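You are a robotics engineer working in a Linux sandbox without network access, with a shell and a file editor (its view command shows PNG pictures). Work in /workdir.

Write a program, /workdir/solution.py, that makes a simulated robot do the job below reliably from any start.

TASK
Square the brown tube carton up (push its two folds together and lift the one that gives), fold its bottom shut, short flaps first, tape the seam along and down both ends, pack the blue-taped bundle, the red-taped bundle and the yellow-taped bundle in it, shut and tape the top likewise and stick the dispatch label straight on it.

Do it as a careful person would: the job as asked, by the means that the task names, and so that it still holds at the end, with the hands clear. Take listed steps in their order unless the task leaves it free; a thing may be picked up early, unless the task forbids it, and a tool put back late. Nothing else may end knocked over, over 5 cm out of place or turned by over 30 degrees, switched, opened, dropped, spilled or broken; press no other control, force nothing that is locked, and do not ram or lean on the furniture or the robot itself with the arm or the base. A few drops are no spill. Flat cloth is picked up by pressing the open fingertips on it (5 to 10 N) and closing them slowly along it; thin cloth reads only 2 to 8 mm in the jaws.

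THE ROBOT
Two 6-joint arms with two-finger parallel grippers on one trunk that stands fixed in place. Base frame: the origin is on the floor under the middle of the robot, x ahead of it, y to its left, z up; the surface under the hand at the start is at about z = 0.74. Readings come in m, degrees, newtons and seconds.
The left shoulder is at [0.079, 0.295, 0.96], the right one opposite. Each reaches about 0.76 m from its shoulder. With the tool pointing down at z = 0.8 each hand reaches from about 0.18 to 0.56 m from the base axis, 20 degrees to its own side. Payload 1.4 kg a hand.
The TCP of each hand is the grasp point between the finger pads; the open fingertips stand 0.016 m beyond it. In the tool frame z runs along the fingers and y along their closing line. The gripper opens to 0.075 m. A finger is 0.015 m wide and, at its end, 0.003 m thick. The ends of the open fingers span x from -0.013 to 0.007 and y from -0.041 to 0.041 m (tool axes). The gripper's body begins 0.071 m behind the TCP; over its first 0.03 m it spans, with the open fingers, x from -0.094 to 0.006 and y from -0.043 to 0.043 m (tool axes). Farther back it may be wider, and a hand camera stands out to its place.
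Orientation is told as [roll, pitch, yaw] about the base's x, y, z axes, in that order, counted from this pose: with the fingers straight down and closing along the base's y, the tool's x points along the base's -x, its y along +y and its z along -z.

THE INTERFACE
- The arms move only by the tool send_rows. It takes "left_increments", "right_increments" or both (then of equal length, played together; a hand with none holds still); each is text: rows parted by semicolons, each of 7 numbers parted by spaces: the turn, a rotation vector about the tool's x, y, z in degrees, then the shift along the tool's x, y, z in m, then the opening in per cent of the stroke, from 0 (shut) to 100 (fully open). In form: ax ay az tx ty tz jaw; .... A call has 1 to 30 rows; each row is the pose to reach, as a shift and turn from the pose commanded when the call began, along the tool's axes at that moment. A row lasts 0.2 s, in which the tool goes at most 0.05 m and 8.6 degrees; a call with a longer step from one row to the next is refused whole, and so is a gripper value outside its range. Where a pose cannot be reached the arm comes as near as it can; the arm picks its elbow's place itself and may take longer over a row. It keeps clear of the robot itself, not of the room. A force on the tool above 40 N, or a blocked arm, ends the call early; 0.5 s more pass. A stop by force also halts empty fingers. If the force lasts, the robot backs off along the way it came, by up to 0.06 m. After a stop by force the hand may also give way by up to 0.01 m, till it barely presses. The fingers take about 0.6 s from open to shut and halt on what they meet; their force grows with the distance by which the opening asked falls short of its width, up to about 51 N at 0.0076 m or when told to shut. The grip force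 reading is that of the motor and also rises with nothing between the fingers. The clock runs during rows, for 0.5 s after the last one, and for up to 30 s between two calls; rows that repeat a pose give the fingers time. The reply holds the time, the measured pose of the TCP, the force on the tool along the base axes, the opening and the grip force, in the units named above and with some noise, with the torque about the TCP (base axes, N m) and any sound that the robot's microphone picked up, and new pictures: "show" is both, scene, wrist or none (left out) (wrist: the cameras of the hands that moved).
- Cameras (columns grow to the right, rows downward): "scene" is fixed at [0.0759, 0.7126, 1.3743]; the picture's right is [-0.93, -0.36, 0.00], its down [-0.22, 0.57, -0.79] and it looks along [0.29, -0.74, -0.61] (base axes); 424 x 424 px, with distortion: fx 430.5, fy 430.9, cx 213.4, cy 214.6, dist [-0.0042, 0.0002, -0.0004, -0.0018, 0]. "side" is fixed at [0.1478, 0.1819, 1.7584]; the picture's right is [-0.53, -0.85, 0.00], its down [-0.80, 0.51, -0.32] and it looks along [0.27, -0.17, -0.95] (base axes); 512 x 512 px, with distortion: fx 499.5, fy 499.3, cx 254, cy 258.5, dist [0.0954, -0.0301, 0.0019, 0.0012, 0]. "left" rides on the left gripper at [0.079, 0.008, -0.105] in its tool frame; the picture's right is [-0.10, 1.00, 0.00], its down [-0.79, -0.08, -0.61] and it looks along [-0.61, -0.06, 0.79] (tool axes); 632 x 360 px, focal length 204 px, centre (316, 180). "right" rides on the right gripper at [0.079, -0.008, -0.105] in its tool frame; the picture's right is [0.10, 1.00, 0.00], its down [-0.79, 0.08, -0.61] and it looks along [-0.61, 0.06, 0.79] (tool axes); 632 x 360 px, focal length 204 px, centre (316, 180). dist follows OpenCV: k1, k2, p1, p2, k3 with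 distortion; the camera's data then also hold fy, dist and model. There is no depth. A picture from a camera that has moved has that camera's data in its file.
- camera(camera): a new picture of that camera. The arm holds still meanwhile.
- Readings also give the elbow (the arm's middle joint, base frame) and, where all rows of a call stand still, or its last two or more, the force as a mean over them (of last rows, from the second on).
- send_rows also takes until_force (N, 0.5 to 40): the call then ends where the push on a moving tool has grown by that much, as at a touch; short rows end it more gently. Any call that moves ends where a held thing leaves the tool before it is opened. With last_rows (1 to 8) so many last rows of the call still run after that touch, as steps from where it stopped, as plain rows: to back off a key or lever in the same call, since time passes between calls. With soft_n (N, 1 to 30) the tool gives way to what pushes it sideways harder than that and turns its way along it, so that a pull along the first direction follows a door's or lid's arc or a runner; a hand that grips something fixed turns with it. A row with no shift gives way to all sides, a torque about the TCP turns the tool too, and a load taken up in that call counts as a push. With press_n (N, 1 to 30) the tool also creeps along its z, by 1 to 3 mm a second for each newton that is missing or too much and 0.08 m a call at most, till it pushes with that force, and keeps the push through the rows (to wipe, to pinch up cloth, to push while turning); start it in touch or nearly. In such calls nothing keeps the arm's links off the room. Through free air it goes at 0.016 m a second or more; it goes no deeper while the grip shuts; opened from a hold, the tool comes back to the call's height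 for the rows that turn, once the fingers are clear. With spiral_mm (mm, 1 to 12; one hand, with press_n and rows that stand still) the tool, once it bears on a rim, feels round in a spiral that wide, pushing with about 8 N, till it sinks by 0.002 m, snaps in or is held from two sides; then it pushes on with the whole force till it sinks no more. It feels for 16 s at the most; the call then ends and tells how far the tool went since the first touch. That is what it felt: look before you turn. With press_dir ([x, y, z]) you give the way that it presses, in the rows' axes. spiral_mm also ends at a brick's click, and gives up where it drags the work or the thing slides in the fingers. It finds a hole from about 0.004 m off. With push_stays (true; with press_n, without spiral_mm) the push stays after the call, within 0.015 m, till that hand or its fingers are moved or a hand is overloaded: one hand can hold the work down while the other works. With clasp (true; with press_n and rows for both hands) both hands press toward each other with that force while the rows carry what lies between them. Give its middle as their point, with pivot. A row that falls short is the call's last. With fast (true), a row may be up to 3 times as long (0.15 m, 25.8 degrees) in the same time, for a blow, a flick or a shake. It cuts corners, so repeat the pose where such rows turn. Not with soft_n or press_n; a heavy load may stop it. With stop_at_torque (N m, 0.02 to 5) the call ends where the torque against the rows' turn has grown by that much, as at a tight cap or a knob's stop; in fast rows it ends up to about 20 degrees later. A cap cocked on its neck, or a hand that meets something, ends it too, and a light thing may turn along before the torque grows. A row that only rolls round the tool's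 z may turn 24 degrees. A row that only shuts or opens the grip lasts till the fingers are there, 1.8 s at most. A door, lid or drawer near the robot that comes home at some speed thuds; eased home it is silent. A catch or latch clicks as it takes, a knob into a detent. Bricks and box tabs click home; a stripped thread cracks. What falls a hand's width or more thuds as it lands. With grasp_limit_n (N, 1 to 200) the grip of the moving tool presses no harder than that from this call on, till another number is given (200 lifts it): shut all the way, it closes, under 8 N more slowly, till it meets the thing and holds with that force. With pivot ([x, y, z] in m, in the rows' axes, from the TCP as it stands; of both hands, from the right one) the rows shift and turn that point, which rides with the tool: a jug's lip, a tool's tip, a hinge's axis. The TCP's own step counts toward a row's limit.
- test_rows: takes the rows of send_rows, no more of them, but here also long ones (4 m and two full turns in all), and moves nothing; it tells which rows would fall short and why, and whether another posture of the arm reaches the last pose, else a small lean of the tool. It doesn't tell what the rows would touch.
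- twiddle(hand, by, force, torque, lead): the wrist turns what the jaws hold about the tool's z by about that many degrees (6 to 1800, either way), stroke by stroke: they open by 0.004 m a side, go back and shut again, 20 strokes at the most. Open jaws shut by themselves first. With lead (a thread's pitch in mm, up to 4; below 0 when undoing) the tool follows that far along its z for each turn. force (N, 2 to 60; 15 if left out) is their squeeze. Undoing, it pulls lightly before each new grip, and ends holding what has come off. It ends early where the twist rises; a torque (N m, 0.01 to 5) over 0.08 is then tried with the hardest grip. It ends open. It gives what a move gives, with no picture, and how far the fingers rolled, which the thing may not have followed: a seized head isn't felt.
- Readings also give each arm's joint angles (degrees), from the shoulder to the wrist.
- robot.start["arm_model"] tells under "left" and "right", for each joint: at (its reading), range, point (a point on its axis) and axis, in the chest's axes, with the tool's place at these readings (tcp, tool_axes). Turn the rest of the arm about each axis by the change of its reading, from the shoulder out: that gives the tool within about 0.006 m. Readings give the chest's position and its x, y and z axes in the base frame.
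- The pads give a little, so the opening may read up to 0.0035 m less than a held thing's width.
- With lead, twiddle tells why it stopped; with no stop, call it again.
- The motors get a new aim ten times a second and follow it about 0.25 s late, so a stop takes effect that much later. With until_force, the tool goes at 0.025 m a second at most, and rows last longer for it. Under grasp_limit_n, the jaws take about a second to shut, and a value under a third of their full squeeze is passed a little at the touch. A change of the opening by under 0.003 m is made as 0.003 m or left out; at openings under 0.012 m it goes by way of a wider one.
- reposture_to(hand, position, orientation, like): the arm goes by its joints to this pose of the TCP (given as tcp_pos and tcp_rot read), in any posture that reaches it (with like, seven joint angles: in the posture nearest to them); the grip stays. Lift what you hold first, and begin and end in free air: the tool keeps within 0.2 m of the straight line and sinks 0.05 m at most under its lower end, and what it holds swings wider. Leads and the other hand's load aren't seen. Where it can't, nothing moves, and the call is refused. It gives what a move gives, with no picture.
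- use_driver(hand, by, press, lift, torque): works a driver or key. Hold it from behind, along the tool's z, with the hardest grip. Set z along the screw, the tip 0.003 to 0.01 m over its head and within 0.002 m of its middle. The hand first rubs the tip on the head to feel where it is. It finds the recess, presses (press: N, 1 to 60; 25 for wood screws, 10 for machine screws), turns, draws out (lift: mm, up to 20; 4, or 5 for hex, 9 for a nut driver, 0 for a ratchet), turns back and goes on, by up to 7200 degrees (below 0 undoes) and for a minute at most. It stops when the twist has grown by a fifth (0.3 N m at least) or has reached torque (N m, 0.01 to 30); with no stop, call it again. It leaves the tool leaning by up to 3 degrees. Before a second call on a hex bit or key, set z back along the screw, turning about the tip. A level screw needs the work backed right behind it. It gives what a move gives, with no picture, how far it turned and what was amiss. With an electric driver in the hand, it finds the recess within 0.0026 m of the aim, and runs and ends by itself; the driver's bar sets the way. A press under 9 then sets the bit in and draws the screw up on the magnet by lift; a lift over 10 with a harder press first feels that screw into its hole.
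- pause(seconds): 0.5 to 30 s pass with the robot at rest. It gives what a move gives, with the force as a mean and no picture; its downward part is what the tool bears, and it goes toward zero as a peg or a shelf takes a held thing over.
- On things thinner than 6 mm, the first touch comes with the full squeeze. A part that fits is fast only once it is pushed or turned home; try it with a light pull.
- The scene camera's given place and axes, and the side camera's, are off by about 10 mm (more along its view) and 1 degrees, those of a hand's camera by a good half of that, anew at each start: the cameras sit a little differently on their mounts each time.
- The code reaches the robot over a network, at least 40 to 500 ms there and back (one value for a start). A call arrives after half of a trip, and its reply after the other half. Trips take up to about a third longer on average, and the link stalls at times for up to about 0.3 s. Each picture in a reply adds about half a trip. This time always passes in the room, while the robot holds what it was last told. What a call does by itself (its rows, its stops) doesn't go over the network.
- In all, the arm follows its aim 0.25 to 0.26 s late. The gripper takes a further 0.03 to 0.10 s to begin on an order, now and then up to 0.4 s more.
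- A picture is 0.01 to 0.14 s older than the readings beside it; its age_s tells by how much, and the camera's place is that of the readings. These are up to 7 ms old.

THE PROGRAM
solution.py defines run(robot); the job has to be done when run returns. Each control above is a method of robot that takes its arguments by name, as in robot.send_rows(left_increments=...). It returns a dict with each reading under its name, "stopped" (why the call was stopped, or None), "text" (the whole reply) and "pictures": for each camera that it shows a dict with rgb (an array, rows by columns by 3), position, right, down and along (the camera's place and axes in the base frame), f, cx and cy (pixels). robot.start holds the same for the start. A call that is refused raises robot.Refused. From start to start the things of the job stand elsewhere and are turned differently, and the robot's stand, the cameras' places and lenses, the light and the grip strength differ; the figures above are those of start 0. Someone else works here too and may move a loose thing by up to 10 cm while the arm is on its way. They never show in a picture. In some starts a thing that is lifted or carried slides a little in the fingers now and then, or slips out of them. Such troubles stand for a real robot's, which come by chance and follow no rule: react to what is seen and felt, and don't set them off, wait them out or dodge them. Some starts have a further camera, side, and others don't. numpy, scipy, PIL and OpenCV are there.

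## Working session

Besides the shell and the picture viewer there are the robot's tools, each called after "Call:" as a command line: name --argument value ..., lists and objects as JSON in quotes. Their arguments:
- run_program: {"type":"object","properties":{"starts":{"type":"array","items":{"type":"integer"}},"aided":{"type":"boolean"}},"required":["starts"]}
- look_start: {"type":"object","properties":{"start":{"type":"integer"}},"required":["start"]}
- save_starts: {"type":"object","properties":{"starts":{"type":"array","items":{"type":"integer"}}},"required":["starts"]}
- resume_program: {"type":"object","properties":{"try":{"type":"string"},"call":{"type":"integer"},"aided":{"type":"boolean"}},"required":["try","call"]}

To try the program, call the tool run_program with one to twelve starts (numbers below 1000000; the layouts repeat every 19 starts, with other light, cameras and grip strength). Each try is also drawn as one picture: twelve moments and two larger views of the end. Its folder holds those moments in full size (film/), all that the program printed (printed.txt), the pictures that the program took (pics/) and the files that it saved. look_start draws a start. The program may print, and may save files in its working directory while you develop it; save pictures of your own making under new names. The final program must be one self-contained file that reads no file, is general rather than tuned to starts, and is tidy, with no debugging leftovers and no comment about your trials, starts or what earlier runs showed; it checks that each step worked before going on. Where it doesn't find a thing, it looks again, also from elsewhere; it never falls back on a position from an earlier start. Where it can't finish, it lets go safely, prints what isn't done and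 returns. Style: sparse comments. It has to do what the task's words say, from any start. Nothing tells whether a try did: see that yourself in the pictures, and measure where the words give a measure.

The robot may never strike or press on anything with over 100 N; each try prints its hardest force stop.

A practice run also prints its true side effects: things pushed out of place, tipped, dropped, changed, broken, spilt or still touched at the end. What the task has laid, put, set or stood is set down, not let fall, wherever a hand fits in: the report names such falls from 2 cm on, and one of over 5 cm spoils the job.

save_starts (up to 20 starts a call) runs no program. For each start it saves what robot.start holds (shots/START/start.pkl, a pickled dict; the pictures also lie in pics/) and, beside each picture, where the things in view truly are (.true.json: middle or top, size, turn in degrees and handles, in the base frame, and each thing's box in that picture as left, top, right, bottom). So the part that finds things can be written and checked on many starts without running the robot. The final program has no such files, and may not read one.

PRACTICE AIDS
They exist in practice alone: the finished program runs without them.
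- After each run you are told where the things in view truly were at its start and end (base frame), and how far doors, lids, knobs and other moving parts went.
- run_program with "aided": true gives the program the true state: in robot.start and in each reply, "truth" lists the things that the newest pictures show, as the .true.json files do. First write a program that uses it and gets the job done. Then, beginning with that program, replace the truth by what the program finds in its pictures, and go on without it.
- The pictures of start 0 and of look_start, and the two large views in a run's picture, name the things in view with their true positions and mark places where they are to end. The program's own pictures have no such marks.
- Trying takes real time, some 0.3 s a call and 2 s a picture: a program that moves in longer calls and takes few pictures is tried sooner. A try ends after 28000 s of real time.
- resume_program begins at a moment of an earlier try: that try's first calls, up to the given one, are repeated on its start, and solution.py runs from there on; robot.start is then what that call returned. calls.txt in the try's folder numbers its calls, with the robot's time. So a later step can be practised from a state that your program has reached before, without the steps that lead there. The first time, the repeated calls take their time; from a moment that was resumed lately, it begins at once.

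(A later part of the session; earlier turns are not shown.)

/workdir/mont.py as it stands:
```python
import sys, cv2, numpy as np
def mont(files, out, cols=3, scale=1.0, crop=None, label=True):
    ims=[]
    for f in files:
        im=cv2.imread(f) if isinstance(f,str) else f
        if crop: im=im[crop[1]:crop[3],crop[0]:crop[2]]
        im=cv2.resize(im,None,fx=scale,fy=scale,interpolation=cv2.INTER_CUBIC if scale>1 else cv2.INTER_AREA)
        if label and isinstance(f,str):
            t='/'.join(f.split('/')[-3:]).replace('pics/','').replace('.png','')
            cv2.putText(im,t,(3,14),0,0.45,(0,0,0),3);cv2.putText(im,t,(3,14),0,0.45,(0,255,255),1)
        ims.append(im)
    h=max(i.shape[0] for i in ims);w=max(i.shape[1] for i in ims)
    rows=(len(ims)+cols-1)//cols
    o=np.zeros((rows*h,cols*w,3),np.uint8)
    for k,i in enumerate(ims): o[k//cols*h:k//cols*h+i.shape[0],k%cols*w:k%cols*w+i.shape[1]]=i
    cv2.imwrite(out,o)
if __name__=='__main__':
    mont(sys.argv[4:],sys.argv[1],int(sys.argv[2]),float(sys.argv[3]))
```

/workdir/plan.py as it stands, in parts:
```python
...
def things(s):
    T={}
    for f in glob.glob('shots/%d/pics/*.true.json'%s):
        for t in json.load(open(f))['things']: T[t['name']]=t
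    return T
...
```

```bash
cd /workdir; cat src/base.py src/motion.py src/dev.py
```

```text
import math

import cv2
import numpy as np
from scipy.optimize import least_squares
from scipy.spatial.transform import Rotation

UP = np.array([0.0, 0.0, 1.0])
DOWN_POSE = np.diag([-1.0, 1.0, -1.0])
HANDS = ("left", "right")


def vec(*a):
    return np.array(a, float)


def unit(v):
    v = np.asarray(v, float)
    return v / (np.linalg.norm(v) + 1e-12)


def turn(axis, deg):
    return Rotation.from_rotvec(unit(axis) * math.radians(deg)).as_matrix()


def rx(deg):
    return turn((1, 0, 0), deg)


def ry(deg):
    return turn((0, 1, 0), deg)


def rz(deg):
    return turn((0, 0, 1), deg)


def rotvec(R):
    return np.degrees(Rotation.from_matrix(R).as_rotvec())


def from_rotvec(v):
    return Rotation.from_rotvec(np.radians(v)).as_matrix()


def wrap(deg, period=360.0):
    return (deg + period / 2) % period - period / 2


def heading(v):
    return math.degrees(math.atan2(v[1], v[0]))


class Pose:
    def __init__(self, p=(0, 0, 0), R=None):
        self.p = np.array(p, float)
        self.R = np.eye(3) if R is None else np.array(R, float)

    def __matmul__(self, o):
        if isinstance(o, Pose):
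            return Pose(self.p + self.R @ o.p, self.R @ o.R)
        return np.asarray(o, float) @ self.R.T + self.p

    def inv(self):
        return Pose(-self.R.T @ self.p, self.R.T)

    def moved(self, *d):
        return Pose(self.p + np.ravel(d), self.R)

    def turned(self, R, about):
        return Pose(about + R @ (self.p - about), R @ self.R)

    def blend(self, o, t):
        return Pose(self.p + t * (o.p - self.p), self.R @ from_rotvec(t * rotvec(self.R.T @ o.R)))

    def gap(self, o):
        return np.linalg.norm(o.p - self.p), np.linalg.norm(rotvec(self.R.T @ o.R))

    def __repr__(self):
        return "(%.4f %.4f %.4f | %.1f %.1f %.1f)" % (*self.p, *to_rpy(self.R))


def from_rpy(rpy):
    return Rotation.from_euler("xyz", rpy, degrees=True).as_matrix() @ DOWN_POSE


def to_rpy(R):
    M = R @ DOWN_POSE
    return [math.degrees(math.atan2(M[2, 1], M[2, 2])), math.degrees(-math.asin(np.clip(M[2, 0], -1, 1))),
            math.degrees(math.atan2(M[1, 0], M[0, 0]))]


def tool_axes(fingers, camera_side):
    """Orientation with the fingers along one direction and the hand camera toward another."""
    z = unit(fingers)
    x = unit(camera_side - z * np.dot(camera_side, z))
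    return np.column_stack([x, np.cross(z, x), z])


def aim(yaw, lean=0.0, roll=0.0):
    """Fingers down, leaning outward along the heading yaw, then rolled about themselves."""
    return rz(yaw) @ ry(-lean) @ DOWN_POSE @ rz(roll)


# ---------------------------------------------------------------- kinematics

ROOT = {"left": vec(0.06, 0.3, 0.96), "right": vec(0.06, -0.3, 0.96)}
UPPER, FORE, FORE_BEND = 0.264, math.hypot(0.245, 0.06), math.degrees(math.atan2(0.06, 0.245))
WRIST_LINK, WRIST_TO_TCP = 0.074, vec(0.044, 0.0, 0.1663)
LEVEL_POSE = np.array([[0, 0, 1.0], [0, 1, 0], [-1, 0, 0]])
LOW, HIGH = vec(-148, -88, 2, -88, -88, -118), vec(148, 118, 175, 88, 88, 118)


def joints_of(hand, reading):
    q = reading[hand + "_joint angles"]
    s = -1 if hand == "left" else 1
    return vec(s * q[0], q[1], q[3], q[4], -s * (q[5] - 90), s * q[6])


def joint_readings(hand, q):
    s = -1 if hand == "left" else 1
    return [s * q[0], q[1], 0.0, q[2], q[3], 90 - s * q[4], s * q[5]]


def chain(hand, q):
    """Points and axes of the six joints, and the tool's pose."""
    R1 = rz(q[0])
    shoulder = ROOT[hand] + R1 @ vec(0.02, 0, 0)
    elbow = shoulder + R1 @ ry(q[1]) @ vec(0, 0, UPPER)
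    R3 = R1 @ ry(q[1] + q[2] - 90)
    knuckle = elbow + R3 @ vec(0.245, 0, 0.06)
    R4 = R3 @ ry(q[3])
    wrist = knuckle + R4 @ vec(WRIST_LINK, 0, 0)
    R6 = R4 @ rz(q[4]) @ rx(q[5]) @ LEVEL_POSE
    points = np.array([ROOT[hand], shoulder, elbow, knuckle, wrist, wrist])
    axes = np.array([UP, R1[:, 1], R1[:, 1], R1[:, 1], R4[:, 2], R6[:, 2]])
    return points, axes, Pose(wrist + R6 @ WRIST_TO_TCP, R6)


def solve(hand, pose):
    """Joint angles for a pose, and their least distance from a limit in degrees (below 0: out of reach)."""
    w = pose.p - pose.R @ WRIST_TO_TCP - ROOT[hand]
    q1 = heading(w)
    M = rz(-q1) @ pose.R @ LEVEL_POSE.T
    q5 = math.degrees(math.asin(np.clip(M[1, 0], -1, 1)))
    pitch = math.atan2(-M[2, 0], M[0, 0])
    q6 = math.degrees(math.atan2(-M[1, 2], M[1, 1]))
    r = math.hypot(w[0], w[1]) - 0.02 - WRIST_LINK * math.cos(pitch)
    z = w[2] + WRIST_LINK * math.sin(pitch)
    d = math.hypot(r, z)
    bend = math.acos(np.clip((d * d - UPPER ** 2 - FORE ** 2) / (2 * UPPER * FORE), -1, 1))
    q2 = math.degrees(math.atan2(r, z) - math.atan2(FORE * math.sin(bend), UPPER + FORE * math.cos(bend)))
    q3 = math.degrees(bend) + FORE_BEND
    q = vec(q1, q2, q3, wrap(math.degrees(pitch) - q2 - q3 + 90), q5, q6)
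    return q, min((q - LOW).min(), (HIGH - q).min(), (UPPER + FORE - 0.004 - d) * 500)


TIP = vec(-0.002, 0.0, 0.016)


def at_tip(point, R):
    return Pose(np.asarray(point, float) - R @ TIP, R)


STIFFNESS = np.radians([80, 80, 80, 11, 10, 10])
LAG = vec(0.2, 0.42, 0.1, 0.15, 0.17, 0.18)
JITTER = vec(0.25, 0.45, 0.3, 0.3, 0.3, 0.3)


def levers(hand, q, point):
    """Joint torques for a unit force along each base axis at a point of the tool."""
    points, axes, pose = chain(hand, q)
    return np.cross(axes, pose @ point - points)


def pushing(hand, pose, force, point=TIP):
    """The command under which the soft arm stands at this pose while it pushes with this force."""
    q = solve(hand, pose)[0]
    return chain(hand, q + levers(hand, q, point) @ np.asarray(force, float) / STIFFNESS)[2]


# ---------------------------------------------------------------- motion

class Arms:
    def __init__(self, robot):
        self.robot = robot
        self.last = robot.start
        self.cmd = {h: self.read(h) for h in HANDS}
        self.jaw = {h: min(100.0, robot.start[h + "_width"] / 0.00075) for h in HANDS}

    def read(self, hand, reply=None):
        reply = reply or self.last
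        return Pose(reply[hand + "_tcp_pos"], from_rpy(reply[hand + "_tcp_rot"]))

    def force(self, hand):
        return np.array(self.last[hand + "_force"])

    def width(self, hand):
        return self.last[hand + "_width"]

    def send(self, rows, **options):
        """rows: for each hand a list of (pose, jaw)."""
        count = max(len(r) for r in rows.values())
        for first in range(0, count, 30):
            text, ends = {}, {}
            for hand, todo in rows.items():
                part = [todo[min(i, len(todo) - 1)] for i in range(first, min(first + 30, count))]
                back = self.cmd[hand].inv()
                steps = [(back @ pose, jaw) for pose, jaw in part]
                text[hand + "_increments"] = ";".join(
                    "%.3f %.3f %.3f %.5f %.5f %.5f %.1f" % (*rotvec(s.R), *s.p, jaw) for s, jaw in steps)
                ends[hand] = part[-1]
            self.last = self.robot.send_rows(**text, **options)
            for hand, (pose, jaw) in ends.items():
                self.cmd[hand], self.jaw[hand] = pose, jaw
            if self.last["stopped"] or "out of reach" in self.last["text"]:
                for hand in rows:
                    self.cmd[hand] = self.read(hand)
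                return False
        return True

    def move(self, speed=0.2, spin=35.0, jaw=None, hold=0, options=None, **paths):
        """Both hands pass their poses in step."""
        paths = {h: p if isinstance(p, list) else [p] for h, p in paths.items()}
        rows = {h: [] for h in paths}
        here = {h: self.cmd[h] for h in paths}
        jaws = {h: (jaw or {}).get(h, self.jaw[h]) for h in paths}
        for k in range(max(len(p) for p in paths.values())):
            goal = {h: p[min(k, len(p) - 1)] for h, p in paths.items()}
            gaps = np.array([here[h].gap(goal[h]) for h in paths]).max(0)
            n = max(1, math.ceil(max(gaps[0] / (0.2 * speed), gaps[1] / (0.2 * spin)) - 1e-6))
            for h in paths:
                rows[h] += [(here[h].blend(goal[h], (i + 1) / n), jaws[h]) for i in range(n)]
            here = goal
        for h in paths:
            rows[h] += rows[h][-1:] * hold
        return self.send(rows, **(options or {}))

    def grip(self, options=None, **jaws):
        return self.send({h: [(self.cmd[h], j)] for h, j in jaws.items()}, **(options or {}))

    def swing(self, **goals):
        """Moves by the joints, so that every pose on the way is within reach."""
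        ends = {h: (solve(h, self.cmd[h])[0], solve(h, g)[0]) for h, g in goals.items()}
        n = 1
        for h, (a, b) in ends.items():
            way = [chain(h, a + (b - a) * t)[2] for t in np.linspace(0, 1, 21)]
            gaps = np.array([u.gap(v) for u, v in zip(way, way[1:])]).max(0) * 20
            n = max(n, math.ceil(max(gaps[0] / 0.045, gaps[1] / 7.8)))
        return self.move(speed=0.245, spin=42, **{
            h: [chain(h, a + (b - a) * (i + 1) / n)[2] for i in range(n)] for h, (a, b) in ends.items()})

    def look(self, camera):
        reply = self.robot.camera(camera=camera)
        return reply["pictures"][camera]

    def felt(self, hand, point=TIP):
        """The force with which that point of the tool pushes, from how far the joints give."""
        q = solve(hand, self.read(hand))[0]
        give = (solve(hand, self.cmd[hand])[0] - q) / JITTER
        return np.linalg.lstsq(levers(hand, q, point) / (STIFFNESS * JITTER)[:, None], give, rcond=None)[0]

    def exact(self, hand, pose, tolerance=0.001, tries=3, speed=0.05):
        """Brings the tool to a pose in free air, making up for the joints' friction."""
        goal = solve(hand, pose)[0]
        for _ in range(tries):
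            todo = goal - solve(hand, self.read(hand))[0]
            self.move(speed=speed, **{hand: chain(hand, goal + LAG * np.tanh(todo / 0.15))[2]})
            if (np.abs(self.read(hand).p - pose.p) < tolerance).all():
                return True
        return False


import pickle
np.set_printoptions(precision=4, suppress=True, linewidth=200)
def truth(reply):
    t = reply.get("truth") or []
    if isinstance(t, dict): t = t.get("things", t)
    return {x["name"]: x for x in t}
def st(A, tag=""):
    r = A.last
    print("[%s] t=%.1f stop=%s" % (tag, r["time_s"], r["stopped"]), {k: v for k, v in r.items() if "sound" in k or "heard" in k})
    for h in HANDS:
        m = A.read(h); d = (m.p - A.cmd[h].p) * 1000
        print("   ", h[0], m, "err", d.round(1), rotvec(m.R @ A.cmd[h].R.T).round(1), "F", r[h + "_force"], "w", r[h + "_width"], r[h + "_grasp_force"])
def tr(A, cams=("scene", "side"), tag=""):
    T = {}
    for c in cams:
        T.update(truth(A.robot.camera(camera=c)))
    c = T.get("brown tube carton")
    print("   TRUTH", tag, c and (c["centre"], c["yaw"], c["tilt"]), T.get("brown tube carton inside", {}).get("top"),
          {n[18:].replace(" flap", ""): t["now"] for n, t in T.items() if "now" in t})
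    for n, t in T.items():
        if not any(k in n for k in ("carton", "leaflet", "bundle", "feeder", "label", "gun")): print("      ", t)
    return T
def chk(h, *poses):
    for g in poses:
        q, m = solve(h, g)
        if m < 1: print("UNREACHABLE", h, g, q.round(0), round(m, 1))
def tr(A, cams=("scene", "side"), tag=""):
    T = {}
    for c in cams:
        T.update(truth(A.robot.camera(camera=c)))
    c = T.get("brown tube carton")
    ab = lambda n: "".join(w[0] for w in n[18:].replace(" flap", "").replace("back", "kack").split())
    print("   T", tag, c and (c["centre"], c["yaw"], c["tilt"]), T.get("brown tube carton inside", {}).get("top"),
          " ".join("%s=%.0f" % (ab(n), t["now"]) for n, t in sorted(T.items()) if "now" in t))
    for n, t in T.items():
        if not any(k in n for k in ("carton", "leaflet", "bundle", "feeder", "label", "gun")): print("      ", t)
    return T
def st(A, tag="", hands=HANDS):
    r = A.last
    print("[%s] t=%.0f %s" % (tag, r["time_s"], r["stopped"] or ""), [l for l in r["text"].split("\n") if "sound" in l or "hear" in l] or "")
    for h in hands:
        m = A.read(h); d = (m.p - A.cmd[h].p) * 1000
        print("   %s (%.3f %.3f %.3f|%.0f %.0f %.0f) e[%.0f %.0f %.0f] push[%.1f %.1f %.1f] w%.1f" % (h[0], *m.p, *to_rpy(m.R), *d, *A.felt(h), r[h + "_width"]*1000))
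STD = ("time_s", "left_", "right_", "chest ", "left joints allow", "right joints allow")
class Spy:
    def __init__(self, robot):
        self.r = robot; self.start = robot.start; self.Refused = robot.Refused; self.n = 0
    def __getattr__(self, name):
        f = getattr(self.r, name)
        def g(**kw):
            r = f(**kw); self.n += 1
            extra = [l for l in r["text"].split("\n") if l and not l.startswith(STD) and l != "taken"]
            if extra: print("   <%d %s> %s" % (self.n, name, " | ".join(extra)[:400]))
            return r
        return g
def fing(p, R, side, w):
    """pose that puts the tip of the finger on tool-y side 'side' (+1/-1) at p, with opening w"""
    return Pose(vec(*p) - R@(TIP+vec(0,side*w/2,0)), R)
def servo(A, h, goal, n=2, speed=0.05):
    for i in range(n):
        e = goal.p - A.read(h).p
        if np.abs(e).max() < 0.0008: break
        A.move(**{h: A.cmd[h].moved(e)}, speed=speed)
LOG = []
_send = Arms.send
def _logged(self, rows, **o):
    ok = _send(self, rows, **o)
    LOG.append(dict({k: v for k, v in self.last.items() if k not in ("pictures",)}, cmd={h: (self.cmd[h].p, self.cmd[h].R) for h in HANDS}, ok=ok, jaw=dict(self.jaw)))
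    pickle.dump(LOG, open("log.pkl", "wb"))
    return ok
Arms.send = _logged
STD = STD + ("stops so far",)
def restore(A):
    r = RESTORE
    for h in HANDS: A.cmd[h] = Pose(*r["cmd"][h]); A.jaw[h] = r["jaw"][h]
```

```bash
cd /workdir; for f in exp/e5.py exp/e8.py exp/sq.py exp/e6.py exp/e9.py rs.py tl.py plan.py; do echo "=== $f"; cat $f; done; ls runs; cat shots/5/pics/*scene*.true.json | head -150
```

```text
=== exp/e5.py

def run(robot):
    robot = Spy(robot); A = Arms(robot)
    RL = ry(-8)@aim(-140)
    L = at_tip((0.318,-0.095,0.74), RL)
    RR = tool_axes((0,1,-0.75),(-1,0,0))
    side = 1 if RR[2,1] < 0 else -1
    R0 = fing((0.355,-0.39,0.738), RR, side, 0.03)
    A.swing(left=L.moved(0,0,0.12), right=R0.moved(0,0,0.07)); A.grip(left=0,right=40)
    A.move(left=L.moved(0,0,0.015), right=R0.moved(0,0,0.02), speed=0.1)
    A.move(left=pushing('left',L,(0,0,-2.5)), right=R0, speed=0.03); st(A,'down')
    z = A.read('left').p[2]
    g = Pose((L.p[0],L.p[1],z+0.0058), RL)
    for dx in (0,0.008,0.015,0.022):
        A.exact('left', g.moved(dx,0,0), tolerance=vec(0.004,0.004,0.0012)); print(dx, A.read('left').p-g.p, A.felt('left'))
    g = Pose(A.read('left').p, RL).moved(0,0,-0.003)
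    A.move(left=pushing('left',g,(0.5,0,-14)), speed=0.04); st(A,'press',['left']); tr(A, ('left',))
    print('height over table', A.read('left').p[2]-z)
    x = 0.355 + max(0, A.read('left').p[0]-0.337)
    B = vec(x,-0.21,0.743)
    def arc(a, r=0.15, n=5, l=3):
        c, s = math.cos(math.radians(a)), math.sin(math.radians(a))
        return pushing('right', fing(B + vec(0,-r*c, r*s-0.003), RR, side, 0.03), (0,n*c+l*s,l*c-n*s))
    A.move(right=arc(0,l=-1), speed=0.03); st(A,'under',['right'])
    for aa in ((2,4,6),(10,15),(20,25,30),(35,40,45)):
        A.move(right=[arc(a) for a in aa], speed=0.03); st(A,str(aa[-1])); tr(A, ('right','scene'))
=== exp/e8.py

def shift_bundle(A, c, yaw, to):
    R = aim(wrap(yaw+90,180))
    g = Pose((c[0],c[1],0.763), R); A.swing(left=g.moved(0,0,0.10)); A.grip(left=75)
    A.move(left=g, speed=0.1); A.grip(left=0, options=dict(grasp_limit_n=20)); 
    A.move(left=g.moved(0,0,0.08), speed=0.1); st(A,'lifted',['left'])
    p = Pose((*to,0.763), aim(0)); A.move(left=[p.moved(0,0,0.08),p], speed=0.12); A.grip(left=75); A.move(left=p.moved(0,0,0.1))

def run(robot):
    robot = Spy(robot); A = Arms(robot)
    shift_bundle(A,(0.426,0.141),-94,(0.37,0.38)); shift_bundle(A,(0.435,0.068),86,(0.37,0.31))
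    RL = ry(-8)@aim(-140)
    L = at_tip((0.318,-0.095,0.74), RL)
    RR = tool_axes((0,1,-0.75),(-1,0,0))
    side = 1 if RR[2,1] < 0 else -1
    R0 = fing((0.355,-0.39,0.738), RR, side, 0.075)
    A.swing(left=L.moved(0,0,0.12), right=R0.moved(0,0,0.05)); A.grip(left=0,right=100, options=dict(grasp_limit_n=200))
    A.move(left=L.moved(0,0,0.015), right=R0.moved(0,0,0.02), speed=0.1)
    A.move(left=pushing('left',L,(0,0,-2.5)), right=R0, speed=0.03); st(A,'down')
    z = A.read('left').p[2]
    g = Pose((L.p[0],L.p[1],z+0.0058), RL)
    for dx in (0,0.008,0.015,0.022):
        A.exact('left', g.moved(dx,0,0), tolerance=vec(0.004,0.004,0.0012))
    g = Pose(A.read('left').p, RL).moved(0,0,-0.003)
    A.move(left=pushing('left',g,(0.3,0,-3)), speed=0.04); print('height over table', A.read('left').p[2]-z)
    A.move(left=pushing('left',g,(0.5,0,-12)), speed=0.04); st(A,'press',['left']); tr(A, ('left',))
    x = 0.355 + max(0, A.read('left').p[0]-0.337)
    B = vec(x,-0.21,0.743)
    F = TIP+vec(0,side*0.0375,0)
    def arc(a, r=0.15, n=5, l=2):
        c, s = math.cos(math.radians(a)), math.sin(math.radians(a))
        return pushing('right', fing(B + vec(0,-r*c, r*s-0.003), RR, side, 0.075), (0,n*c+l*s,l*c-n*s), F)
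    A.move(right=arc(0,l=-1), speed=0.03); st(A,'under',['right'])
    A.move(right=[arc(a) for a in (2,4,6,10,15,20,24)], speed=0.03); st(A,'24',['right']); tr(A, ('right','scene'))
    A.move(right=arc(25,r=0.125,n=3), speed=0.03); st(A,'deeper',['right']); tr(A, ('right','scene'))
    g = Pose(A.read('left').p, RL)
    A.move(left=[g, g.moved(-0.02,0,0.01)], speed=0.05); st(A,'unpinned'); tr(A, ('right','scene'))
    RL = tool_axes((0,-1,-1),(-1,0,0))
    L = at_tip((x,0.06,0.741), RL); chk('left',L)
    A.move(left=[g.moved(-0.03,0.12,0.02), L.moved(0,0.02,0.04), L], speed=0.1); st(A,'at A'); tr(A, ('right','scene'))
=== exp/sq.py

def run(robot):
    robot = Spy(robot); A = Arms(robot); restore(A)
    r = A.read('right')
    A.move(right=[r.moved(0,-0.03,-0.03), r.moved(0,-0.07,-0.04), r.moved(0,-0.07,0.03)], left=A.read('left').moved(0,0.02,0.03), speed=0.06); A.grip(right=0)
    T = tr(A, ('right','scene')); c = T['brown tube carton']; C = Pose(c['centre'], rz(c['yaw']))
    RR = tool_axes((0,0.27,-1),(-1,0,0)); RL = tool_axes((0,-0.6,-1),(-1,0,0))
    B = C@vec(0.12,0,0.001); Apt = C@vec(-0.123,0,0.000); u = C.R[:,0]
    def both(a, f, out=0):
        c, s = math.cos(math.radians(a)), math.sin(math.radians(a))
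        p = B + u*(0.16*c+0.004+out) + UP*(0.16*s-0.010); d = unit(Apt-p)
        return pushing('left', at_tip(Apt-u*out,RL), -f*d*vec(1,1,0)+vec(0,0,-1.5)*(f>0)), pushing('right', at_tip(p, RR), f*d+vec(0,0,0.5))
    L,R = both(5,0,0.012); chk('left',L); chk('right',R)
    A.move(left=[L.moved(0,0,0.03),L], right=[R.moved(0,0,0.06),R], speed=0.08); st(A,'down')
    for aa,f in (((5,),3),((5,),8),((5,),12),((10,15),12),((20,25,30),8),((35,40,45),6),((50,60,70),4),((80,90),3)):
        P = [both(a,f) for a in aa]; chk('right',P[-1][1])
        A.move(left=[p[0] for p in P], right=[p[1] for p in P], speed=0.04); st(A,str(aa[-1])+' %d'%f); tr(A, ('right',))
=== exp/e6.py

def run(robot):
    robot = Spy(robot); A = Arms(robot); restore(A)
    C = Pose((0.472,-0.082,0.742), rz(-92)); u = C.R[:,0]
    RR = tool_axes((0,0.27,-1),(-1,0,0)); RL = tool_axes((0,-1,-0.8),(-1,0,0)); Apt = C@vec(-0.123,0,0.001)
    def at(a, f, down=0, out=0):
        c, s = math.cos(math.radians(a)), math.sin(math.radians(a))
        p = C@vec(0.12,0,0.001) + (u*c+UP*s)*0.148 + (u*s-UP*c)*(0.006+out)
        return pushing('right', at_tip(p, RR), f*(-u*s+UP*c)-UP*down)
    A.move(left=pushing('left', at_tip(Apt,RL), 2*u), speed=0.04); st(A,'lean'); tr(A, ('left',))
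    A.move(right=[at(a,2.5) for a in (95,100,105)], speed=0.04); st(A,'105'); tr(A, ('left',))
    robot.pause(seconds=20)
    A.move(right=at(105,3,4), speed=0.04); st(A,'down'); tr(A, ('left',))
    l = A.read('left'); A.move(left=[l.moved(0,0.08,0.01), l.moved(0,0.2,0.12)], speed=0.1); st(A,'alone',['right']); tr(A, ('left',))
    for top in (120,135,150,165):
        A.move(right=[at(a,3,3) for a in np.arange(top-10,top+1,5)], speed=0.06); st(A,str(top),['right']); T = tr(A, ('left',))
    c = T['brown tube carton']; C = Pose(c['centre'], rz(c['yaw']))
    A.move(right=[at(a,0) for a in np.arange(top,59,-10)], speed=0.06); T = tr(A, ('left',), 'rest')
=== exp/e9.py

def run(robot):
    robot = Spy(robot); A = Arms(robot); log=[]
    def shot(h):
        r = robot.camera(camera=h); log.append(r['pictures'][h]); 
        for n,t in truth(r).items():
            if 'gun' in n and len(log)==1: print(t)
    G = vec(0.343,-0.548,0.769)
    for p, R in [((0.37,-0.50,0.90), aim(0,-15)), ((0.45,-0.50,0.84), aim(0,-25)), ((0.31,-0.50,0.85), aim(0,-20)),((0.44,-0.44,0.81), aim(-90,10)), ((0.36,-0.42,0.82), aim(-90,10)), ((0.50,-0.40,0.80), aim(-110,10))]:
        g = Pose(p, R).moved(0.05,0,0); chk('right', g)
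        A.swing(right=g.moved(0,0,0.05)); A.move(right=g); shot('right')
    pickle.dump(log, open('pics.pkl','wb'))
=== rs.py
# usage: rs.py RUN CALL  -> prints a RESTORE line with the commanded poses at that call
import pickle,sys,numpy as np
run,call=sys.argv[1],int(sys.argv[2])
t=[float(l.split()[1]) for l in open('runs/%s/calls.txt'%run) if int(l.split()[0])==call][0]
L=pickle.load(open('runs/%s/log.pkl'%run,'rb')); r=min(L,key=lambda r:abs(r['time_s']-t))
assert abs(r['time_s']-t)<0.4,(t,r['time_s'])
print('RESTORE =',repr(dict(cmd={h:(p.round(6).tolist(),R.round(7).tolist()) for h,(p,R) in r['cmd'].items()},jaw=r.get('jaw',dict(left=0,right=40)))))
=== tl.py
import pickle,json,sys,glob,os
import numpy as np, cv2
exec(open('/workdir/src/base.py').read())
from mont import mont
np.set_printoptions(precision=4,suppress=True,linewidth=200)
def proj(c,P):
    P=np.atleast_2d(P)-c['position']; R=np.array([c['right'],c['down'],c['along']]); X=P@R.T
    x,y=X[:,0]/X[:,2],X[:,1]/X[:,2]
    if 'dist' in c:
        k1,k2,p1,p2,k3=c['dist']; r=x*x+y*y; g=1+k1*r+k2*r*r+k3*r**3
        x,y=x*g+2*p1*x*y+p2*(r+2*x*x),y*g+p1*(r+2*y*y)+2*p2*x*y
    return np.c_[c['f']*x+c['cx'],c.get('fy',c['f'])*y+c['cy']]
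def truth(r): return {x['name']:x for x in r.get('truth') or []}
def poly(im,pts,s=1,col=(0,255,0),closed=True):
    cv2.polylines(im,[np.round((np.array(pts)+0.5)*s*8-4).astype(np.int32)],closed,col,1,cv2.LINE_AA,3)
def loadpic(path):
    c=json.load(open(path.replace('.png','.json'))); c={k:(np.array(v) if isinstance(v,list) else v) for k,v in c.items()}; c['rgb']=cv2.imread(path)[:,:,::-1].copy(); return c
def tri(obs,x0=(0.3,0,0.8)):
    r=least_squares(lambda P:np.concatenate([proj(c,P)[0]-np.array(u) for c,u in obs]),x0); return r.x,np.abs(r.fun).max()
def onz(c,u,z):
    r=least_squares(lambda P:proj(c,vec(P[0],P[1],z))[0]-np.array(u),(c['position']+c['along']*(z-c['position'][2])/c['along'][2])[:2]); return r.x
def rect(c,frame,x0,x1,y0,y1,z,res):
    xs=np.arange(x0,x1,res); ys=np.arange(y1,y0,-res); X,Y=np.meshgrid(xs,ys)
    P=frame@np.c_[X.ravel(),Y.ravel(),0*X.ravel()]; P[:,2]=z
    u=proj(c,P).astype(np.float32).reshape(*X.shape,2)
    return cv2.remap(c['rgb'][:,:,::-1].copy(),u[...,0],u[...,1],cv2.INTER_CUBIC)
=== plan.py
from tl import *
def things(s):
    T={}
    for f in glob.glob('shots/%d/pics/*.true.json'%s):
        for t in json.load(open(f))['things']: T[t['name']]=t
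    return T
if __name__=='__main__':
    ims=[]
    for s in range(19):
        T=things(s); im=np.full((270,380,3),255,np.uint8)
        px=lambda p:(int(190-p[1]*280),int(255-p[0]*280))
        def rect(c,sz,yaw,col):
            R=rz(yaw)[:2,:2]; cv2.polylines(im,[np.array([px(np.array(c[:2])+R@vec(a*sz[0]/2,b*sz[1]/2)) for a,b in((1,1),(1,-1),(-1,-1),(-1,1))])],True,col,1,cv2.LINE_AA)
        rect((0.06,0),(0.24,0.82),0,(128,128,128))
        for n,t in T.items():
            if 'size' not in t or 'inside' in n: continue
            if n=='brown tube carton':
                rect(vec(*t['centre'])+rz(t['yaw'])@vec(0.08,0,0),(0.4,0.26),t['yaw'],(30,90,150))
            else: rect(t['centre'],t['size'],t['yaw'],{'b':(255,0,0),'r':(0,0,255),'y':(0,190,190)}.get(n[0],(0,0,0)))
        cv2.putText(im,str(s),(5,20),0,0.7,(0,0,0),2); ims.append(im)
    ims.append(ims[0]*0+255)
    cv2.imwrite('v/layouts.png',np.vstack([np.hstack(ims[i*4:i*4+4]) for i in range(5)]))
002_start11
003_start8
004_start17
005_start17
006_start17
007_start17
008_start17
009_start17
010_start17
011_start17
012_start17
013_start17
014_start9
015_start9
016_start9
017_start5
018_start5
019_start5
020_start5
021_start5
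022_start5
023_start5
024_start5
025_start5
026_start5
027_start5
028_start5
029_start5
030_start1
{"time_s": 0.0, "things": [{"name": "brown tube carton", "centre": [0.46, -0.09, 0.742], "size": [0.24, 0.101, 0.004], "yaw": -90.0, "tilt": 0, "foot_top_z": [0.74, 0.743], "box": [196, 206, 250, 243]}, {"name": "blue-taped bundle", "centre": [0.435, 0.068, 0.758], "size": [0.038, 0.22, 0.035], "yaw": 86.0, "tilt": 0, "foot_top_z": [0.74, 0.775], "box": [177, 222, 245, 270]}, {"name": "brown tube carton inside", "top": [0.415, -0.09, 0.823], "size": [0.228, 0.148], "yaw": -90.0}, {"name": "red-taped bundle", "centre": [0.426, 0.141, 0.758], "size": [0.038, 0.22, 0.035], "yaw": -94.0, "tilt": 0, "foot_top_z": [0.74, 0.775], "box": [165, 240, 230, 279]}, {"name": "yellow-taped bundle", "centre": [0.574, 0.281, 0.758], "size": [0.038, 0.22, 0.035], "yaw": -51.0, "tilt": 0, "foot_top_z": [0.74, 0.775], "box": [83, 268, 167, 289]}, {"name": "dispatch label", "centre": [0.685, -0.3, 0.815], "size": [0.076, 0.114, 0.0], "yaw": -90.0, "tilt": 0, "foot_top_z": [0.814, 0.816], "box": [187, 120, 225, 143]}, {"name": "brown tube carton front bottom flap", "centre": [0.369, -0.09, 0.742], "handles": [[0.336, -0.051, 0.742]], "moves": "turns", "axis": [0.0, 1.0, 0.0], "pivot": [0.409, -0.09, 0.742], "now": 0.0, "shut_open": [90.0, 0.0], "box": [225, 201, 282, 254]}, {"name": "brown tube carton left bottom flap", "centre": [0.373, -0.05, 0.748], "handles": [[0.34, -0.076, 0.749]], "moves": "turns", "axis": [0.0, -1.0, 0.03], "pivot": [0.413, -0.05, 0.748], "now": 0.0, "shut_open": [90.0, 0.0], "box": [224, 206, 271, 253]}, {"name": "brown tube carton back bottom flap", "centre": [0.369, -0.25, 0.751], "handles": [[0.336, -0.289, 0.751]], "moves": "turns", "axis": [0.0, -1.0, 0.0], "pivot":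 [0.409, -0.25, 0.751], "now": 0.0, "shut_open": [90.0, 0.0], "box": [250, 166, 302, 215]}, {"name": "brown tube carton left wall", "centre": [0.46, -0.05, 0.748], "moves": "turns", "axis": [-1.0, 0.0, 0.0], "pivot": [0.46, -0.13, 0.749], "now": 2.0, "shut_open": [90.0, 0.0], "box": [197, 193, 249, 242]}, {"name": "brown tube carton back wall", "centre": [0.46, -0.25, 0.751], "moves": "turns", "axis": [-1.0, 0.0, 0.0], "pivot": [0.46, -0.37, 0.749], "now": 178.0, "shut_open": [90.0, 0.0], "box": [222, 151, 278, 206]}, {"name": "brown tube carton front top flap", "centre": [0.551, -0.09, 0.742], "handles": [[0.584, -0.09, 0.742]], "moves": "turns", "axis": [0.0, -1.0, 0.0], "pivot": [0.511, -0.09, 0.742], "now": 0.0, "shut_open": [90.0, 0.0], "box": [176, 184, 222, 227]}, {"name": "brown tube carton left top flap", "centre": [0.547, -0.05, 0.748], "handles": [[0.58, -0.05, 0.748]], "moves": "turns", "axis": [0.0, 1.0, -0.03], "pivot": [0.507, -0.05, 0.748], "now": 0.0, "shut_open": [90.0, 0.0], "box": [176, 184, 223, 227]}, {"name": "brown tube carton back top flap", "centre": [0.551, -0.25, 0.751], "handles": [[0.583, -0.25, 0.751]], "moves": "turns", "axis": [0.0, 1.0, 0.0], "pivot": [0.511, -0.25, 0.751], "now": 0.0, "shut_open": [90.0, 0.0], "box": [203, 144, 255, 192]}, {"name": "leaflet", "centre": [0.0, 0.799, 0.873], "size": [0.42, 0.193, 0.265], "yaw": 0.0, "tilt": 0, "foot_top_z": [0.74, 1.005]}]}
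```

View /workdir/v/layouts.png

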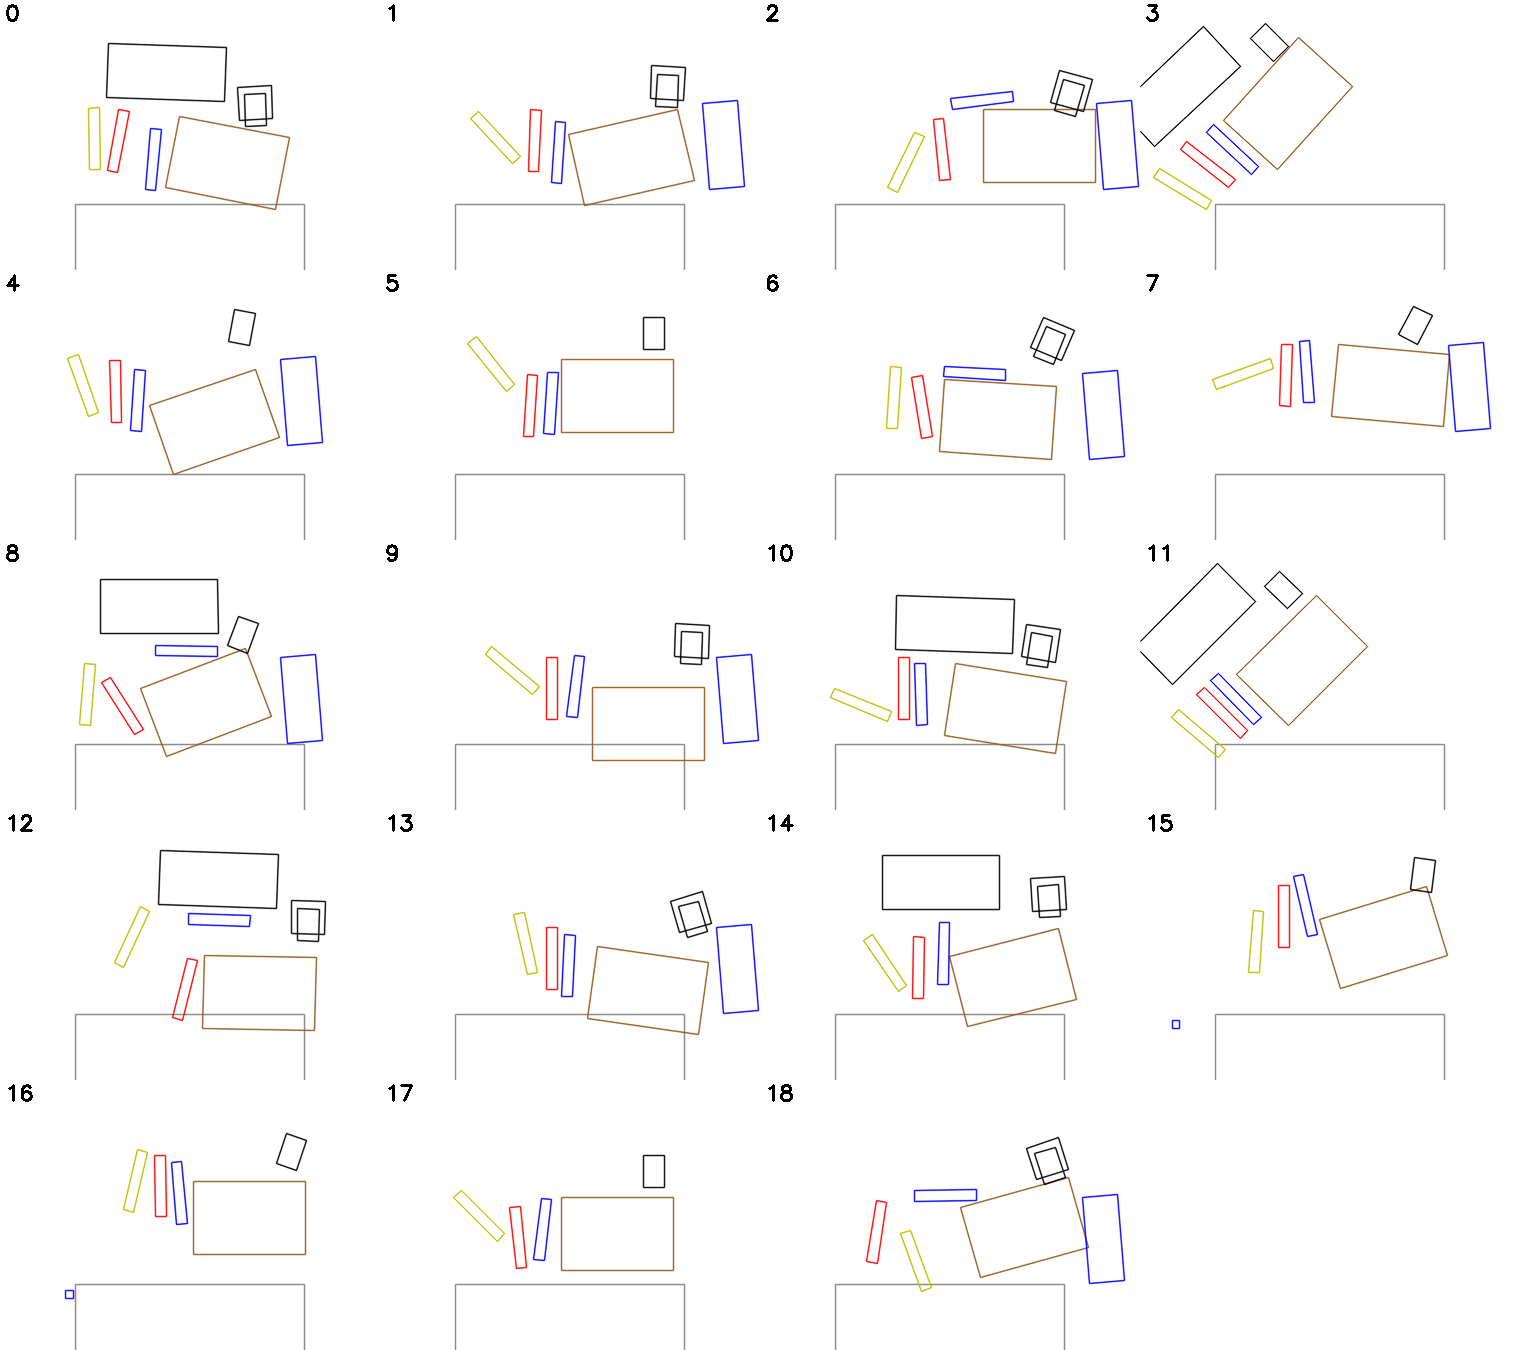

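View /workdir/start0/pics/000_side.png

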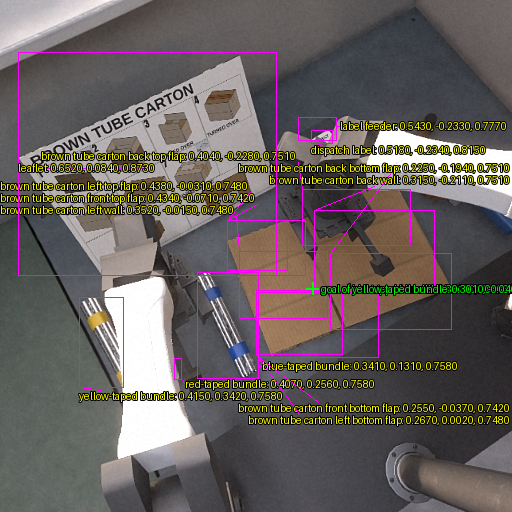

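```bash
cd /workdir; ls -t v | head -20; ls runs/030_start1 runs/030_start1/pics; cat runs/030_start1/printed.txt | head -30; python3 - <<'E'
from plan import *
for s in range(19):
    T=things(s)
    for n,t in T.items():
        if 'gun' in n: print(s,n,{k:v for k,v in t.items() if k not in('box','name')})
E
```

```text
a.png
b.png
layouts.png
c.png
runs/030_start1:
calls.txt
film
film.png
log.pkl
pics
pics.pkl
printed.txt
solution.py

runs/030_start1/pics:
000_left.json
000_left.png
000_right.json
000_right.png
000_scene.json
000_scene.png
000_side.json
000_side.png
003_right.json
003_right.png
007_right.json
007_right.png
010_right.json
010_right.png
014_right.json
014_right.png
017_right.json
017_right.png
021_right.json
021_right.png
UNREACHABLE right (0.4200 -0.5000 0.9000 | 0.0 15.0 0.0) [-24.  64.  29. 101.  -6. -23.] -12.8
   <1 send_rows> right hand out of reach, approached as far as the arm can: row 4 (row 4: joint 4 at its end (1 is at the shoulder); short by 0.028 m and 2.0 degrees)
   <2 send_rows> right hand out of reach, approached as far as the arm can: row 3 (row 3: joint 4 at its end (1 is at the shoulder); short by 0.019 m and 1.0 degrees)
{'name': 'blue tape gun', 'centre': [0.393, -0.548, 0.769], 'size': [0.307, 0.125, 0.058], 'yaw': 5.0, 'tilt': 0, 'foot_top_z': [0.74, 0.798], 'handles': [[0.302, -0.573, 0.769]]}
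UNREACHABLE right (0.5000 -0.5000 0.8400 | 0.0 25.0 0.0) [-20.  82.  14. 108.  -8. -18.] -44.1
   <4 send_rows> right hand out of reach, approached as far as the arm can: row 1 (row 1: joint 4 at its end (1 is at the shoulder); short by 0.026 m and 5.0 degrees)
   <5 send_rows> right hand out of reach, approached as far as the arm can: row 1 (row 1: joint 4 at its end (1 is at the shoulder); short by 0.036 m and 3.0 degrees)
1 blue tape gun {'centre': [0.393, -0.548, 0.769], 'size': [0.307, 0.125, 0.058], 'yaw': 5.0, 'tilt': 0, 'foot_top_z': [0.74, 0.798], 'handles': [[0.302, -0.573, 0.769]]}
2 blue tape gun {'centre': [0.393, -0.598, 0.769], 'size': [0.307, 0.125, 0.058], 'yaw': 5.0, 'tilt': 0, 'foot_top_z': [0.74, 0.798], 'handles': [[0.302, -0.623, 0.769]]}
4 blue tape gun {'centre': [0.443, -0.398, 0.769], 'size': [0.307, 0.125, 0.058], 'yaw': 5.0, 'tilt': 0, 'foot_top_z': [0.74, 0.798], 'handles': [[0.352, -0.423, 0.769]]}
6 blue tape gun {'centre': [0.393, -0.548, 0.769], 'size': [0.307, 0.125, 0.058], 'yaw': 5.0, 'tilt': 0, 'foot_top_z': [0.74, 0.798], 'handles': [[0.302, -0.573, 0.769]]}
7 blue tape gun {'centre': [0.493, -0.498, 0.769], 'size': [0.307, 0.125, 0.058], 'yaw': 5.0, 'tilt': 0, 'foot_top_z': [0.74, 0.798], 'handles': [[0.402, -0.523, 0.769]]}
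8 blue tape gun {'centre': [0.343, -0.398, 0.769], 'size': [0.307, 0.125, 0.058], 'yaw': 5.0, 'tilt': 0, 'foot_top_z': [0.74, 0.798], 'handles': [[0.252, -0.423, 0.769]]}
9 blue tape gun {'centre': [0.343, -0.598, 0.769], 'size': [0.307, 0.125, 0.058], 'yaw': 5.0, 'tilt': 0, 'foot_top_z': [0.74, 0.798], 'handles': [[0.252, -0.623, 0.769]]}
13 blue tape gun {'centre': [0.343, -0.598, 0.769], 'size': [0.307, 0.125, 0.058], 'yaw': 5.0, 'tilt': 0, 'foot_top_z': [0.74, 0.798], 'handles': [[0.252, -0.623, 0.769]]}
18 blue tape gun {'centre': [0.343, -0.548, 0.769], 'size': [0.307, 0.125, 0.058], 'yaw': 5.0, 'tilt': 0, 'foot_top_z': [0.74, 0.798], 'handles': [[0.252, -0.573, 0.769]]}
```

```bash
cd /workdir; python3 mont.py v/a.png 2 1.3 runs/030_start1/pics/{003,007,010,014,017,021}_right.png
```

```text
(no output)
```

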